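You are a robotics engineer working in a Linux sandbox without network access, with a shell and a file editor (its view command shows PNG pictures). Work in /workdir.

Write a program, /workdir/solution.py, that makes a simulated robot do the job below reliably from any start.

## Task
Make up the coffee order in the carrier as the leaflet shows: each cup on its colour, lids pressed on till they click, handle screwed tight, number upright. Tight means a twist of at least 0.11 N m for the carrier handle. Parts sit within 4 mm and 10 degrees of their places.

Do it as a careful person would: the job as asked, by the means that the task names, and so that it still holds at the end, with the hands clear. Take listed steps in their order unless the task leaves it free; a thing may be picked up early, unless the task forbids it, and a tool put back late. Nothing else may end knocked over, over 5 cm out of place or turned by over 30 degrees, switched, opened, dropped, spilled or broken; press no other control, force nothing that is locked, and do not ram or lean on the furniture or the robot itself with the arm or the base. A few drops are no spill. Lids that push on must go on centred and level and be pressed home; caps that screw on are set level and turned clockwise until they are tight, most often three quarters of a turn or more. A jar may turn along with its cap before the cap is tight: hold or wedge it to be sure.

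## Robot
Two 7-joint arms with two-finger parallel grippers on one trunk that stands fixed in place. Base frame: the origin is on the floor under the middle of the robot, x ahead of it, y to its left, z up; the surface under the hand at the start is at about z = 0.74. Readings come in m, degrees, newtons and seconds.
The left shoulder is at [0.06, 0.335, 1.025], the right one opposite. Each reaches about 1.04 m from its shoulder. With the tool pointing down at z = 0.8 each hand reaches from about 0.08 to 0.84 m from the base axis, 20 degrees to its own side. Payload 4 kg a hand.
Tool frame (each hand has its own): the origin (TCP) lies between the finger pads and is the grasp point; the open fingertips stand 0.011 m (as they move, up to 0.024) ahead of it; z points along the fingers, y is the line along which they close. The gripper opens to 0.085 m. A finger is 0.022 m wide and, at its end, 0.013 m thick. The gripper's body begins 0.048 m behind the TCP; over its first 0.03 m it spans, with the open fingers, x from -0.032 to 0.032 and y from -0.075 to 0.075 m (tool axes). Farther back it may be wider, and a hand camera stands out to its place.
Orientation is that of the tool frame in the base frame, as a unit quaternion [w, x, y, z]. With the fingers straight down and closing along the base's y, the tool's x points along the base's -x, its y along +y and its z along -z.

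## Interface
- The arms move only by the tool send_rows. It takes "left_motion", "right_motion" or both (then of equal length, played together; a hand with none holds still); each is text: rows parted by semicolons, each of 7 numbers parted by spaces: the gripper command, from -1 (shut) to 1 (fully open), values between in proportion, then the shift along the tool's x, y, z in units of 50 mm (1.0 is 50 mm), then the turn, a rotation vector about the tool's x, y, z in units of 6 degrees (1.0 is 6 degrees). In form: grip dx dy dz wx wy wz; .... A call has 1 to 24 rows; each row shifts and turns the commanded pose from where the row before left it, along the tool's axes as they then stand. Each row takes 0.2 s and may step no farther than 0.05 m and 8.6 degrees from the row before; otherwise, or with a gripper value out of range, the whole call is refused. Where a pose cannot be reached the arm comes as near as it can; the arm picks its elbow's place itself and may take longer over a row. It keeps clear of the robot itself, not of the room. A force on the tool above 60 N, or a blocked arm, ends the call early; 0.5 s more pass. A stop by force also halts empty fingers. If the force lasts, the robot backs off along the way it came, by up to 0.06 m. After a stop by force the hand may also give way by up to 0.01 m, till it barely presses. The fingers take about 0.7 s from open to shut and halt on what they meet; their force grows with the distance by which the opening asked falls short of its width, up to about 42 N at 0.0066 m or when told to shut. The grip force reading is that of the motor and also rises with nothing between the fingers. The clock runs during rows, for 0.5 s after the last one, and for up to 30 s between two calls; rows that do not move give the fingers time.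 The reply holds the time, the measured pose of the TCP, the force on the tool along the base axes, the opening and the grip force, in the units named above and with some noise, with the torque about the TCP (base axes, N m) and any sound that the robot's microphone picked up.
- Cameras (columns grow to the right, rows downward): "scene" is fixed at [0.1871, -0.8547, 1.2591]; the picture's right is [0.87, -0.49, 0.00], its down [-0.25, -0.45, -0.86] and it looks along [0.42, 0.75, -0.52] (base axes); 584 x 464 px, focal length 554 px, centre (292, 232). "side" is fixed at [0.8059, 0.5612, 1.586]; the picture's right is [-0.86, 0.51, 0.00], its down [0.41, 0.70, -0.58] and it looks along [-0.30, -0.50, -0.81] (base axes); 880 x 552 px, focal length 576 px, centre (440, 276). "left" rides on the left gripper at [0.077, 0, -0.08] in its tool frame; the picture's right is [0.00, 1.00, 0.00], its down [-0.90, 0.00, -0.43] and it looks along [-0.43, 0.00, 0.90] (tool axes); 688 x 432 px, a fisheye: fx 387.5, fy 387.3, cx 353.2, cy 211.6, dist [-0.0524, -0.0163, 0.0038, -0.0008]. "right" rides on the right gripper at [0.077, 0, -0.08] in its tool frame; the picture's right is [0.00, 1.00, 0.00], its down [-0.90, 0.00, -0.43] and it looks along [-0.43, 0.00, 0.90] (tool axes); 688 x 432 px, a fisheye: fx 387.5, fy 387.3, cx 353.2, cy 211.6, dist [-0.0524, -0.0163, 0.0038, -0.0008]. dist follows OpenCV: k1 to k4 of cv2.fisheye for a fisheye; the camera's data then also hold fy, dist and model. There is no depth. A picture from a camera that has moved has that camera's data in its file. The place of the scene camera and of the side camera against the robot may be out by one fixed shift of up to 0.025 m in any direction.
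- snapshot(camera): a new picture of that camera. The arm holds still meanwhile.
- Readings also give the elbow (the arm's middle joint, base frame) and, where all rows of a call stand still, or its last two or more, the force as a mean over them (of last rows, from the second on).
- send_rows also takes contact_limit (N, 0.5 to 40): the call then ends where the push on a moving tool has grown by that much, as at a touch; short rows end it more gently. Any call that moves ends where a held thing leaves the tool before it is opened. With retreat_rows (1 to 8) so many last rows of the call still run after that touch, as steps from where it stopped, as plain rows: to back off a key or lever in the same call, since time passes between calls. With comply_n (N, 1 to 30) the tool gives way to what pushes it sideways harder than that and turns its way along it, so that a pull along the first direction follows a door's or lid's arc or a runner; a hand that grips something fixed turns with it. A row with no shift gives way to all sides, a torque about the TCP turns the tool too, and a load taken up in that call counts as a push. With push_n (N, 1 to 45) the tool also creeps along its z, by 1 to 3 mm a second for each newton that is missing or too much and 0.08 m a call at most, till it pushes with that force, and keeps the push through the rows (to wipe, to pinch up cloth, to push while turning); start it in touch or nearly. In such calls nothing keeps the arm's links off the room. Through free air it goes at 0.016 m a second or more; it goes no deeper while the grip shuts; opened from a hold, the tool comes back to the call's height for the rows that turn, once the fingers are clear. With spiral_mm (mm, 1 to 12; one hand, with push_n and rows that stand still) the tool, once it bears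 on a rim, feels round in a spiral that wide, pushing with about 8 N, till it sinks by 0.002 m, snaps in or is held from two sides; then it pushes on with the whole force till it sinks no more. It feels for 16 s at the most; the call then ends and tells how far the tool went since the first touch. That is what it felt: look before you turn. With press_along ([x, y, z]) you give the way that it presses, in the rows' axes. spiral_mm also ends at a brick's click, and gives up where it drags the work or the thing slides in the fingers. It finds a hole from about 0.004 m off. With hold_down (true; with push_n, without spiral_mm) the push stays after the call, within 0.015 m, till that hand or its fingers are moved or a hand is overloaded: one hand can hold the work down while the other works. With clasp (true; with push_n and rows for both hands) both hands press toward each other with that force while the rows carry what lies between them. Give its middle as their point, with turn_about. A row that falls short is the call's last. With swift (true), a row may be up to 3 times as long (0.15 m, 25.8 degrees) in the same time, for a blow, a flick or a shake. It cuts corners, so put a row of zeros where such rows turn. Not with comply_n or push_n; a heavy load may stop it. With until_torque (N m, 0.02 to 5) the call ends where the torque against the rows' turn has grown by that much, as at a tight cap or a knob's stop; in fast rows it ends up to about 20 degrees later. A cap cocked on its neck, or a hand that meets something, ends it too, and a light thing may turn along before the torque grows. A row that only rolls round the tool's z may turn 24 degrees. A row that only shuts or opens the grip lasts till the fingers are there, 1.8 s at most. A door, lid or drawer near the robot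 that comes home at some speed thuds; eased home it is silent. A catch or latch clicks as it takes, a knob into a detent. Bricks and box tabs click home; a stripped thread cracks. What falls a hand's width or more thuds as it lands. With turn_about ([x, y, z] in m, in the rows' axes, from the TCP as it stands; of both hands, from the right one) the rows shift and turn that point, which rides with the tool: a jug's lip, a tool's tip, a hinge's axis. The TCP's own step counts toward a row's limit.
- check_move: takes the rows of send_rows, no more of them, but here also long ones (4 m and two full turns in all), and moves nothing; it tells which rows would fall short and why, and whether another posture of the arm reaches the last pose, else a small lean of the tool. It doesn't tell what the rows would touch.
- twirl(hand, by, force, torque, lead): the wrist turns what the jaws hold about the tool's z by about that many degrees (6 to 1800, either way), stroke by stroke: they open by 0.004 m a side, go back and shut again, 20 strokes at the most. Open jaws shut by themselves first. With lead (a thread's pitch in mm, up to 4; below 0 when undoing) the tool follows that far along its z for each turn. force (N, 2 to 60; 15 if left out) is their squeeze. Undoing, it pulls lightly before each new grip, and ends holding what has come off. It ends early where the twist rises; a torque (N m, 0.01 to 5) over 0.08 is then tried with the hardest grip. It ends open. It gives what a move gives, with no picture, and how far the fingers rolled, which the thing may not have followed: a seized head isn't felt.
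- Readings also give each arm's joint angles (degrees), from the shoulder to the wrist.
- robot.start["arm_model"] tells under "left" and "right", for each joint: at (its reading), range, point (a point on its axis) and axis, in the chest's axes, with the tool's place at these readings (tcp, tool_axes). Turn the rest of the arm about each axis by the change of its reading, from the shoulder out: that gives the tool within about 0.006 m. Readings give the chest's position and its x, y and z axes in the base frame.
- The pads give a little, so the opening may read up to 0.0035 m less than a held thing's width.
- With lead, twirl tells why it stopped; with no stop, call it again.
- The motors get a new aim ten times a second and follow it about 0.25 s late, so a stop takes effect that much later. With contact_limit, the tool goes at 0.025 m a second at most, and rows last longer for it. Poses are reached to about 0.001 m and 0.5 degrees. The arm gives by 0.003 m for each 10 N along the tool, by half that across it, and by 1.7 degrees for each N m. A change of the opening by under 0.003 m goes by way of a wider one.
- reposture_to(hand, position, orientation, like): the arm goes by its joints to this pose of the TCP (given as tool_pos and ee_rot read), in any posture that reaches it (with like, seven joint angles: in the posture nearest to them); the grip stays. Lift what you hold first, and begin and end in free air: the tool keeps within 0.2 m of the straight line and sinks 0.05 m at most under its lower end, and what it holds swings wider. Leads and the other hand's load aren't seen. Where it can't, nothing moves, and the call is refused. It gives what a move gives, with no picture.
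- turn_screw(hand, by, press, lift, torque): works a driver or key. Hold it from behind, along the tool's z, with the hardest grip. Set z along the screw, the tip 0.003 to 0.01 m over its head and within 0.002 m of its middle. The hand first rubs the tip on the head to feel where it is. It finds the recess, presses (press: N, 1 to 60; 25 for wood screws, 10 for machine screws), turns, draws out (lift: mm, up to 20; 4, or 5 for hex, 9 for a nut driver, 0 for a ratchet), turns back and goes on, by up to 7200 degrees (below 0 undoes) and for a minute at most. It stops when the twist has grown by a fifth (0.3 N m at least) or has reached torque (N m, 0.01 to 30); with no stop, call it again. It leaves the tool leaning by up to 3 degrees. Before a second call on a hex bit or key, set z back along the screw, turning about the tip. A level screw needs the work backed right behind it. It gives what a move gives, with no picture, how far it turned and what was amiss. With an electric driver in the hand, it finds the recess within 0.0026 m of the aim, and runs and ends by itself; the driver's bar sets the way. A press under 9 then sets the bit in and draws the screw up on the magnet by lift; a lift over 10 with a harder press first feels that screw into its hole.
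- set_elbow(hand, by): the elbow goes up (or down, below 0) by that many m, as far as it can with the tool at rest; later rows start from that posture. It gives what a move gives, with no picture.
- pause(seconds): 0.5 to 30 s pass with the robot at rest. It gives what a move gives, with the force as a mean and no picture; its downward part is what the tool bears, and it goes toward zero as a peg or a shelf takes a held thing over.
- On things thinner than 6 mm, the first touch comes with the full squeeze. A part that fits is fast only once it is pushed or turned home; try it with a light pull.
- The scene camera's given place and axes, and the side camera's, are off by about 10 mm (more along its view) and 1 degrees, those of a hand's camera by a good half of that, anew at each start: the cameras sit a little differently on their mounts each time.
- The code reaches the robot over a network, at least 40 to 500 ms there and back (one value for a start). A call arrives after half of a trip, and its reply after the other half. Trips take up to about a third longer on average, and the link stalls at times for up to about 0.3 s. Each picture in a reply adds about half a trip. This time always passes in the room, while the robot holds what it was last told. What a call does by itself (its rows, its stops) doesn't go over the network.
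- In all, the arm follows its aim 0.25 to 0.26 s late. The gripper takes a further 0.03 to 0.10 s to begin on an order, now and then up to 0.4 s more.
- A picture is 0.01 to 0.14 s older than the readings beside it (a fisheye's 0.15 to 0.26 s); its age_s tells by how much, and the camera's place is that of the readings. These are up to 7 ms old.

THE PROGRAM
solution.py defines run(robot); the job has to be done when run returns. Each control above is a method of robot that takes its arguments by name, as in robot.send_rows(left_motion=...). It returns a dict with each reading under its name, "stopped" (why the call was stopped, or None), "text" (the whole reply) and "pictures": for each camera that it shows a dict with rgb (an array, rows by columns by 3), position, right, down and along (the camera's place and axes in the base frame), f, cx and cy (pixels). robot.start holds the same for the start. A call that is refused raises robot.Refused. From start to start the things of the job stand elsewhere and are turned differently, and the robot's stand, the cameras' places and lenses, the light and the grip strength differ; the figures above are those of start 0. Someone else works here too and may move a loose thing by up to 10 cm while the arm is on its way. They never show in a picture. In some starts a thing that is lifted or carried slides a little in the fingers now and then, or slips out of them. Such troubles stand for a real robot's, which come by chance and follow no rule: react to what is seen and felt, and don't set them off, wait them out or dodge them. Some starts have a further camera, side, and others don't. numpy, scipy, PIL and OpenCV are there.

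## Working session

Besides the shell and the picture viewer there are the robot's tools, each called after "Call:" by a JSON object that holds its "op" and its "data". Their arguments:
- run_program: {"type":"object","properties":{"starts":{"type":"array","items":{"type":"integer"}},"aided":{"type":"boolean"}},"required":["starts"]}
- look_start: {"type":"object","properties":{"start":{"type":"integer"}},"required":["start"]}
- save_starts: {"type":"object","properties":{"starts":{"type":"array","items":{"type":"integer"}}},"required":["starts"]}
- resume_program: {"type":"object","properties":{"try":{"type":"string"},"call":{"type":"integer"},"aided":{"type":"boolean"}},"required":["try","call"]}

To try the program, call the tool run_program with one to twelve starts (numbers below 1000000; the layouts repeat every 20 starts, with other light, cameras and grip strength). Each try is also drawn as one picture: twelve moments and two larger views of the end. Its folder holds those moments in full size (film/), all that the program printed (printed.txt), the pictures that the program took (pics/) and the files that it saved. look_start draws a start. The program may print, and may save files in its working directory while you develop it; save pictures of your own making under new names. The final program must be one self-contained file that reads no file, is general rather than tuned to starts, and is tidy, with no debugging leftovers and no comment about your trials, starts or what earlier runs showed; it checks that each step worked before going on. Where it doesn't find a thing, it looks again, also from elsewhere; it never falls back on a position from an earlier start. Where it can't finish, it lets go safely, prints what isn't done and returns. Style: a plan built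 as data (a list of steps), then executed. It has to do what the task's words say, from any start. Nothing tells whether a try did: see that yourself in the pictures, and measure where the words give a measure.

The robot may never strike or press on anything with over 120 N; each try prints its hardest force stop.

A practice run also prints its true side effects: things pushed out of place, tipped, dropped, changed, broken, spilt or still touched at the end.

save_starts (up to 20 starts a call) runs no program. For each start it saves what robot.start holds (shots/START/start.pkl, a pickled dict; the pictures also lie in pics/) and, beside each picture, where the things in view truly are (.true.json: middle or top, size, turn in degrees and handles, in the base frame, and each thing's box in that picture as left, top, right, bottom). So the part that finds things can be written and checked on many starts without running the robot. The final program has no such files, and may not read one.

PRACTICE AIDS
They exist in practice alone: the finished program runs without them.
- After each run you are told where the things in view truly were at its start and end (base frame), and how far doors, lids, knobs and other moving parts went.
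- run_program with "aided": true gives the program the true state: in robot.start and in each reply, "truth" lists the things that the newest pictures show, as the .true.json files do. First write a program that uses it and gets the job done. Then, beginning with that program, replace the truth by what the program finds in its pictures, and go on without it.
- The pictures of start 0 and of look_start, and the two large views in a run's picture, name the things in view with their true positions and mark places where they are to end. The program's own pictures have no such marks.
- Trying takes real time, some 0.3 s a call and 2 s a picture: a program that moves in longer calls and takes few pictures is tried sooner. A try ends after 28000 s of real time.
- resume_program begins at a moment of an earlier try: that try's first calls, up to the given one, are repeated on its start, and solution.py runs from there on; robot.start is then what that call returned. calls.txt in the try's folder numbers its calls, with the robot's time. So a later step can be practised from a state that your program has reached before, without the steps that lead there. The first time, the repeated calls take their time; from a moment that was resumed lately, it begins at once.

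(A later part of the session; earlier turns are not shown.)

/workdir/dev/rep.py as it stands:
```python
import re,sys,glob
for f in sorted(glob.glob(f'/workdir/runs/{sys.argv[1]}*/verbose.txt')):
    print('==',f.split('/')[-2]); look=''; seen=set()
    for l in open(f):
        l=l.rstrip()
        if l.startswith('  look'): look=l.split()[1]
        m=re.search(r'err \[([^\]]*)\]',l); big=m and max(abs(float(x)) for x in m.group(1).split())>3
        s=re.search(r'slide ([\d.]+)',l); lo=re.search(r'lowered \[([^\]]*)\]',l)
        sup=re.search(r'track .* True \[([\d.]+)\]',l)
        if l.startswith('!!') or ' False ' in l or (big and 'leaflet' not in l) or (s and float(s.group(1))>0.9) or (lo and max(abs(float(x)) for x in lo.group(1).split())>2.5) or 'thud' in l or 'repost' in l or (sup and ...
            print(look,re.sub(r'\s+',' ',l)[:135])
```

Call:
{"op": "run_program", "data": {"starts": [106,107,108,109,111], "aided": true}}

```text
start 106: the program ran to its end; ended at 1051 s after 497 calls; force stops 0; side effects: none; picture: runs/017_start106/film.png
truly, at the start (base frame, m): cup carrier middle [0.563, 0.125, 0.754], turned -85.0 degrees; red espresso cup middle [0.373, 0.314, 0.771], turned 9.0 degrees; green espresso cup middle [0.572, 0.343, 0.771], turned 171.0 degrees; blue espresso cup middle [0.466, 0.413, 0.771], turned 155.0 degrees; yellow espresso cup middle [0.468, 0.314, 0.771], turned -38.0 degrees; milk portion middle [0.367, 0.131, 0.753], turned -84.0 degrees; wrapped biscuit middle [0.625, -0.185, 0.784], turned -88.0 degrees; milk portion middle [0.666, 0.42, 0.753], turned 36.0 degrees; wrapped biscuit middle [0.627, -0.25, 0.784], turned -88.0 degrees; number tag middle [0.622, -0.113, 0.784], turned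 -88.0 degrees; espresso lid middle [0.39, -0.057, 0.748], turned 155.0 degrees; espresso lid middle [0.377, -0.246, 0.748], turned -87.0 degrees; espresso lid middle [0.765, -0.255, 0.748], turned -161.0 degrees; espresso lid middle [0.489, -0.251, 0.748], turned 133.0 degrees; carrier handle middle [0.699, -0.107, 0.797], turned 106.0 degrees; wooden caddy middle [0.624, -0.155, 0.755], turned -88.0 degrees
truly, at the end (base frame, m): cup carrier middle [0.571, 0.125, 0.754], turned -86.0 degrees; red espresso cup middle [0.624, 0.203, 0.776], turned 14.0 degrees; green espresso cup middle [0.635, 0.056, 0.776], turned -165.0 degrees; blue espresso cup middle [0.537, 0.196, 0.776], turned 119.0 degrees; yellow espresso cup middle [0.547, 0.049, 0.776], turned -34.0 degrees; milk portion middle [0.644, 0.13, 0.758], turned -70.0 degrees; wrapped biscuit middle [0.491, 0.045, 0.775], turned -86.0 degrees; milk portion middle [0.527, 0.122, 0.758], turned 7.0 degrees; wrapped biscuit middle [0.48, 0.191, 0.775], turned -86.0 degrees; number tag middle [0.485, 0.117, 0.775], turned -86.0 degrees; espresso lid middle [0.624, 0.203, 0.81], turned -131.0 degrees; espresso lid middle [0.537, 0.196, 0.81], turned -43.0 degrees; espresso lid middle [0.635, 0.056, 0.81], turned -156.0 degrees; espresso lid middle [0.547, 0.049, 0.81], turned -163.0 degrees; carrier handle middle [0.586, 0.126, 0.809], turned 136.0 degrees
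put in the milk portions: the milk has been moved
The order is made up.

start 107: the program ran to its end; ended at 250 s after 139 calls; force stops 0; side effects: none; picture: runs/017_start107/film.png
truly, at the start (base frame, m): cup carrier middle [0.474, -0.082, 0.754], turned 81.0 degrees; red espresso cup middle [0.398, 0.176, 0.771], turned -66.0 degrees; green espresso cup middle [0.411, 0.348, 0.771], turned -33.0 degrees; blue espresso cup middle [0.658, 0.187, 0.771], turned -53.0 degrees; yellow espresso cup middle [0.673, 0.028, 0.771], turned 18.0 degrees; milk portion middle [0.548, 0.23, 0.753], turned -174.0 degrees; wrapped biscuit middle [0.649, -0.413, 0.784], turned -93.0 degrees; milk portion middle [0.76, 0.253, 0.753], turned -151.0 degrees; wrapped biscuit middle [0.645, -0.478, 0.784], turned -93.0 degrees; number tag middle [0.653, -0.342, 0.784], turned -93.0 degrees; espresso lid middle [0.511, -0.53, 0.748], turned -63.0 degrees; espresso lid middle [0.39, -0.545, 0.748], turned 94.0 degrees; espresso lid middle [0.667, -0.076, 0.748], turned 126.0 degrees; espresso lid middle [0.556, -0.346, 0.748], turned 164.0 degrees; carrier handle middle [0.449, -0.424, 0.797], turned 0.0 degrees; wooden caddy middle [0.65, -0.383, 0.755], turned -93.0 degrees
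truly, at the end (base frame, m): cup carrier middle [0.474, -0.082, 0.754], turned 81.0 degrees; red espresso cup middle [0.398, 0.176, 0.771], turned -66.0 degrees; green espresso cup middle [0.411, 0.348, 0.771], turned -33.0 degrees; blue espresso cup middle [0.658, 0.187, 0.771], turned -53.0 degrees; yellow espresso cup middle [0.673, 0.028, 0.771], turned 18.0 degrees; milk portion middle [0.548, 0.23, 0.753], turned -174.0 degrees; wrapped biscuit middle [0.649, -0.413, 0.784], turned -93.0 degrees; milk portion middle [0.76, 0.253, 0.753], turned -151.0 degrees; wrapped biscuit middle [0.645, -0.478, 0.784], turned -93.0 degrees; number tag middle [0.653, -0.342, 0.784], turned -93.0 degrees; espresso lid middle [0.511, -0.53, 0.748], turned -63.0 degrees; espresso lid middle [0.39, -0.545, 0.748], turned 94.0 degrees; espresso lid middle [0.667, -0.076, 0.748], turned 126.0 degrees; espresso lid middle [0.556, -0.346, 0.748], turned 164.0 degrees; carrier handle middle [0.449, -0.424, 0.797], turned 0.0 degrees; hazelnut syrup bottle middle [0.5, 0.75, 0.812], turned -90.0 degrees
find the parts: not every part has been seen
find the parts: not every part has been seen
find the parts: not every part has been seen
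find the parts: not every part has been seen
Not done: find the parts; set the handle on its thread; screw the handle tight; put in the milk portions; put each cup on its colour; press the lids on; put in the biscuits; put in the number tag; check the finished order.

start 108: the program ran to its end; ended at 1005 s after 474 calls; force stops 0; side effects: none; picture: runs/017_start108/film.png
truly, at the start (base frame, m): cup carrier middle [0.42, 0.024, 0.754], turned -86.0 degrees; red espresso cup middle [0.314, 0.284, 0.771], turned 95.0 degrees; green espresso cup middle [0.415, 0.277, 0.771], turned 44.0 degrees; blue espresso cup middle [0.386, 0.398, 0.771], turned 70.0 degrees; yellow espresso cup middle [0.66, 0.107, 0.771], turned -26.0 degrees; milk portion middle [0.65, 0.251, 0.753], turned 95.0 degrees; wrapped biscuit middle [0.625, -0.132, 0.784], turned -77.0 degrees; milk portion middle [0.75, 0.246, 0.753], turned -162.0 degrees; wrapped biscuit middle [0.64, -0.195, 0.784], turned -77.0 degrees; number tag middle [0.608, -0.061, 0.784], turned -77.0 degrees; espresso lid middle [0.381, -0.204, 0.748], turned -100.0 degrees; espresso lid middle [0.338, -0.368, 0.748], turned 165.0 degrees; espresso lid middle [0.552, -0.302, 0.748], turned -177.0 degrees; espresso lid middle [0.445, -0.447, 0.748], turned 116.0 degrees; carrier handle middle [0.527, 0.207, 0.797], turned -78.0 degrees; wooden caddy middle [0.618, -0.102, 0.755], turned -77.0 degrees
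truly, at the end (base frame, m): cup carrier middle [0.42, 0.022, 0.754], turned -86.0 degrees; red espresso cup middle [0.474, 0.099, 0.776], turned 68.0 degrees; green espresso cup middle [0.484, -0.048, 0.776], turned 7.0 degrees; blue espresso cup middle [0.386, 0.094, 0.776], turned 53.0 degrees; yellow espresso cup middle [0.395, -0.054, 0.776], turned -14.0 degrees; milk portion middle [0.377, 0.02, 0.758], turned 14.0 degrees; wrapped biscuit middle [0.34, -0.057, 0.775], turned -86.0 degrees; milk portion middle [0.492, 0.026, 0.758], turned 152.0 degrees; wrapped biscuit middle [0.33, 0.089, 0.775], turned -86.0 degrees; number tag middle [0.334, 0.015, 0.775], turned -86.0 degrees; espresso lid middle [0.484, -0.048, 0.81], turned -97.0 degrees; espresso lid middle [0.386, 0.094, 0.81], turned -51.0 degrees; espresso lid middle [0.474, 0.099, 0.81], turned -94.0 degrees; espresso lid middle [0.395, -0.054, 0.81], turned -140.0 degrees; carrier handle middle [0.435, 0.023, 0.809], turned -105.0 degrees
put in the milk portions: the milk has been moved
The order is made up.

start 109: the program ran to its end; ended at 883 s after 489 calls; force stops 0; side effects: none; picture: runs/017_start109/film.png
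truly, at the start (base frame, m): cup carrier middle [0.449, 0.08, 0.754], turned -90.0 degrees; red espresso cup middle [0.633, 0.125, 0.771], turned -93.0 degrees; green espresso cup middle [0.577, 0.373, 0.771], turned -33.0 degrees; blue espresso cup middle [0.429, 0.494, 0.771], turned -115.0 degrees; yellow espresso cup middle [0.429, 0.271, 0.771], turned -125.0 degrees; milk portion middle [0.651, 0.28, 0.753], turned -179.0 degrees; wrapped biscuit middle [0.591, -0.195, 0.784], turned -92.0 degrees; milk portion middle [0.4, 0.363, 0.753], turned -28.0 degrees; wrapped biscuit middle [0.588, -0.26, 0.784], turned -92.0 degrees; number tag middle [0.594, -0.123, 0.784], turned -92.0 degrees; espresso lid middle [0.318, -0.104, 0.748], turned -78.0 degrees; espresso lid middle [0.359, -0.287, 0.748], turned 3.0 degrees; espresso lid middle [0.46, -0.127, 0.748], turned 20.0 degrees; espresso lid middle [0.734, -0.247, 0.748], turned -34.0 degrees; carrier handle middle [0.535, -0.239, 0.797], turned -72.0 degrees; wooden caddy middle [0.592, -0.165, 0.755], turned -92.0 degrees
truly, at the end (base frame, m): cup carrier middle [0.452, 0.079, 0.754], turned -90.0 degrees; red espresso cup middle [0.51, 0.153, 0.776], turned -133.0 degrees; green espresso cup middle [0.511, 0.006, 0.776], turned -43.0 degrees; blue espresso cup middle [0.423, 0.154, 0.776], turned -165.0 degrees; yellow espresso cup middle [0.423, 0.006, 0.776], turned 165.0 degrees; milk portion middle [0.408, 0.079, 0.758], turned 100.0 degrees; wrapped biscuit middle [0.367, 0.004, 0.775], turned -90.0 degrees; milk portion middle [0.525, 0.078, 0.758], turned -49.0 degrees; wrapped biscuit middle [0.366, 0.152, 0.775], turned -90.0 degrees; number tag middle [0.367, 0.079, 0.775], turned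 -90.0 degrees; espresso lid middle [0.423, 0.154, 0.81], turned -2.0 degrees; espresso lid middle [0.423, 0.006, 0.81], turned 33.0 degrees; espresso lid middle [0.51, 0.153, 0.81], turned -11.0 degrees; espresso lid middle [0.511, 0.006, 0.81], turned -9.0 degrees; carrier handle middle [0.467, 0.079, 0.809], turned -39.0 degrees
The order is made up.

start 111: the program ran to its end; ended at 843 s after 443 calls; force stops 0; side effects: none; picture: runs/017_start111/film.png
truly, at the start (base frame, m): cup carrier middle [0.401, -0.013, 0.754], turned -90.0 degrees; red espresso cup middle [0.337, 0.173, 0.771], turned 171.0 degrees; green espresso cup middle [0.431, 0.205, 0.771], turned -134.0 degrees; blue espresso cup middle [0.481, 0.408, 0.771], turned -179.0 degrees; yellow espresso cup middle [0.652, 0.309, 0.771], turned -103.0 degrees; milk portion middle [0.579, 0.196, 0.753], turned 48.0 degrees; wrapped biscuit middle [0.538, -0.319, 0.784], turned -98.0 degrees; milk portion middle [0.555, 0.299, 0.753], turned -27.0 degrees; wrapped biscuit middle [0.529, -0.383, 0.784], turned -98.0 degrees; number tag middle [0.548, -0.248, 0.784], turned -98.0 degrees; espresso lid middle [0.4, -0.194, 0.748], turned -107.0 degrees; espresso lid middle [0.303, -0.375, 0.748], turned -45.0 degrees; espresso lid middle [0.459, -0.485, 0.748], turned -139.0 degrees; espresso lid middle [0.415, -0.324, 0.748], turned 65.0 degrees; carrier handle middle [0.493, -0.328, 0.797], turned -178.0 degrees; order leaflet middle [0.772, -0.058, 0.873], turned -93.0 degrees
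truly, at the end (base frame, m): cup carrier middle [0.403, -0.018, 0.754], turned -90.0 degrees; red espresso cup middle [0.463, 0.056, 0.776], turned -149.0 degrees; green espresso cup middle [0.462, -0.092, 0.776], turned -135.0 degrees; blue espresso cup middle [0.375, 0.056, 0.776], turned 140.0 degrees; yellow espresso cup middle [0.374, -0.091, 0.776], turned 162.0 degrees; milk portion middle [0.36, -0.017, 0.758], turned 2.0 degrees; wrapped biscuit middle [0.318, -0.092, 0.775], turned -90.0 degrees; milk portion middle [0.476, -0.018, 0.758], turned -57.0 degrees; wrapped biscuit middle [0.319, 0.055, 0.775], turned -90.0 degrees; number tag middle [0.317, -0.019, 0.775], turned -90.0 degrees; espresso lid middle [0.463, 0.056, 0.81], turned -127.0 degrees; espresso lid middle [0.375, 0.056, 0.81], turned 99.0 degrees; espresso lid middle [0.374, -0.091, 0.81], turned -39.0 degrees; espresso lid middle [0.462, -0.092, 0.81], turned 105.0 degrees; carrier handle middle [0.418, -0.018, 0.809], turned -133.0 degrees; wooden caddy middle [0.542, -0.29, 0.755], turned -98.0 degrees
The order is made up.
```

```bash
cd /workdir && ls && wc -l src/*.py && grep -n "stock" runs/017_start107/verbose.txt | head -50; cat runs/017_start107/printed.txt | head -20; python dev/rep.py 017 | head -80
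```

```text
build.sh
dev
final.py
pics
runs
shots
solution.py
src
src_bak3
start0
v
  113 src/a_head.py
  168 src/b_things.py
  363 src/c_see.py
  246 src/d_arm.py
  102 src/e_grip.py
  153 src/f_scene.py
  438 src/g_job.py
 1583 total
20:  stock False 0.7402 carrier[ 0.474 -0.082  0.755] leaflet[0.425 0.202 0.872] caddy[ 0.65  -0.384  0.757] tag[ 0.652 -0.342  0.784] biscuit[ 0.648 -0.414  0.784] biscuit[ 0.644 -0.479  0.784] lid[ 0.511 -0.53   0.748] lid[ 0.389 -0.545  0.748] lid[ 0.555 -0.346  0.748] lid[ 0.667 -0.076  0.748] milk[0.549 0.229 0.753] milk[ 0.731 -0.027  0.752] handle[ 0.449 -0.424  0.798] cup[0.673 0.027 0.771]
30:  stock False 0.7402 carrier[ 0.474 -0.082  0.755] leaflet[0.425 0.202 0.872] caddy[ 0.65  -0.384  0.757] tag[ 0.652 -0.342  0.784] biscuit[ 0.648 -0.414  0.784] biscuit[ 0.644 -0.479  0.784] lid[ 0.511 -0.53   0.748] lid[ 0.389 -0.545  0.748] lid[ 0.555 -0.346  0.748] lid[ 0.667 -0.076  0.748] milk[0.549 0.229 0.753] milk[ 0.731 -0.027  0.752] handle[ 0.449 -0.424  0.798] cup[0.673 0.027 0.771]
40:  stock False 0.7402 carrier[ 0.474 -0.082  0.755] leaflet[0.425 0.202 0.872] caddy[ 0.65  -0.384  0.757] tag[ 0.652 -0.342  0.784] biscuit[ 0.648 -0.414  0.784] biscuit[ 0.644 -0.479  0.784] lid[ 0.511 -0.53   0.748] lid[ 0.389 -0.545  0.748] lid[ 0.555 -0.346  0.748] lid[ 0.667 -0.076  0.748] milk[0.549 0.229 0.753] milk[ 0.731 -0.027  0.752] handle[ 0.449 -0.424  0.798] cup[0.673 0.027 0.771]
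50:  stock False 0.7402 carrier[ 0.474 -0.082  0.755] leaflet[0.425 0.202 0.872] caddy[ 0.65  -0.384  0.757] tag[ 0.652 -0.342  0.784] biscuit[ 0.648 -0.414  0.784] biscuit[ 0.644 -0.479  0.784] lid[ 0.511 -0.53   0.748] lid[ 0.389 -0.545  0.748] lid[ 0.555 -0.346  0.748] lid[ 0.667 -0.076  0.748] milk[0.549 0.229 0.753] milk[ 0.731 -0.027  0.752] handle[ 0.449 -0.424  0.798] cup[0.673 0.027 0.771]
find the parts: not every part has been seen
find the parts: not every part has been seen
find the parts: not every part has been seen
find the parts: not every part has been seen
Not done: find the parts; set the handle on its thread; screw the handle tight; put in the milk portions; put each cup on its colour; press the lids on; put in the biscuits; put in the number tag; check the finished order.
== 017_start106
34  track milk False [0.0] by [0. 0. 0.] err [ 27.3 -79.3 -0.8] tilt 0.0/0
34 !! 401.3 put in the milk portions: the milk has been moved
36  track milk False [0.0] by [0. 0. 0.] err [ 27.3 -79.3 -0.8] tilt 0.0/0
80  track green cup False [0.0] by [0. 0. 0.] err [ 1.5 -0.5 -1.1] tilt 0.0/0
85  track_held lid None ['slide 1.3 x0.0 t0.3', 0.68] by [ 0.6 -0.1 -1.3] err [ 0.3 -0.4 -1.1] tilt 1.0/1
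104 !! 1050.6 The order is made up.
== 017_start107
15  find_again leaflet False [0.29, 0.24, 0.25, 0.14, 0.11] by [0. 0. 0.] err [-417. 333.1 -0.5] tilt 0.0/0 yaw -1.1
15  stock False 0.7402 carrier[ 0.474 -0.082 0.755] leaflet[0.425 0.202 0.872] caddy[ 0.65 -0.384 0.757] tag[ 0.652 -0.342 0.784] biscuit[
15 !! 103.7 find the parts: not every part has been seen
23  stock False 0.7402 carrier[ 0.474 -0.082 0.755] leaflet[0.425 0.202 0.872] caddy[ 0.65 -0.384 0.757] tag[ 0.652 -0.342 0.784] biscuit[
23 !! 158.9 find the parts: not every part has been seen
31  stock False 0.7402 carrier[ 0.474 -0.082 0.755] leaflet[0.425 0.202 0.872] caddy[ 0.65 -0.384 0.757] tag[ 0.652 -0.342 0.784] biscuit[
31 !! 197.8 find the parts: not every part has been seen
39  stock False 0.7402 carrier[ 0.474 -0.082 0.755] leaflet[0.425 0.202 0.872] caddy[ 0.65 -0.384 0.757] tag[ 0.652 -0.342 0.784] biscuit[
39 !! 239.0 find the parts: not every part has been seen
39 !! 250.2 Not done: find the parts; set the handle on its thread; screw the handle tight; put in the milk portions; put each cup on its 
== 017_start108
34  track milk False [0.0] by [0. 0. 0.] err [-66.1 -47.1 -0.2] tilt 0.0/0
34 !! 394.4 put in the milk portions: the milk has been moved
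36  track milk False [0.0] by [0. 0. 0.] err [-66.1 -47.1 -0.2] tilt 0.0/0
104 !! 1005.0 The order is made up.
== 017_start109
76  track_held lid None ['slide 1.6 x0.3 t0.0', 0.58] by [ 1.2 -0.4 -1.6] err [ 1.2 -0.5 -0.5] tilt 2.0/0
77  track_held lid None ['slide 1.3 x0.0 t0.0', 0.66] by [ 0.9 -0.2 -1.3] err [ 0.8 0.1 -0.5] tilt 0.4/1
77  lowered [-0.2 0.2 3. ] 673.6
102 !! 883.2 The order is made up.
== 017_start111
19  track_held handle None ['slide 4.2 x-0.9 t0.3', 0.69] by [ 1.5 -1. -4.1] err [ 1.2 -0.9 0.4] tilt 0.7/0
51  track_held yellow cup None ['slide 1.0 x-0.0 t0.3', 0.52] by [ 0.4 1.4 -1. ] err [ 0.9 -1. -0.5] tilt 1.7/3
56  track_held green cup None ['slide 7.4 x-0.3 t0.3', 0.68] by [ 0.7 -0.6 -7.4] err [ 1.8 -0.8 0.1] tilt 0.2/0
81  track_held lid None ['slide 2.4 x2.0 t0.3', 0.77] by [ 2.5 -3.4 -1.3] err [ 0.7 -1.1 0.1] tilt 0.6/1
91  lowered [1. 0.7 5.7] 752.0
100 !! 843.2 The order is made up.
```

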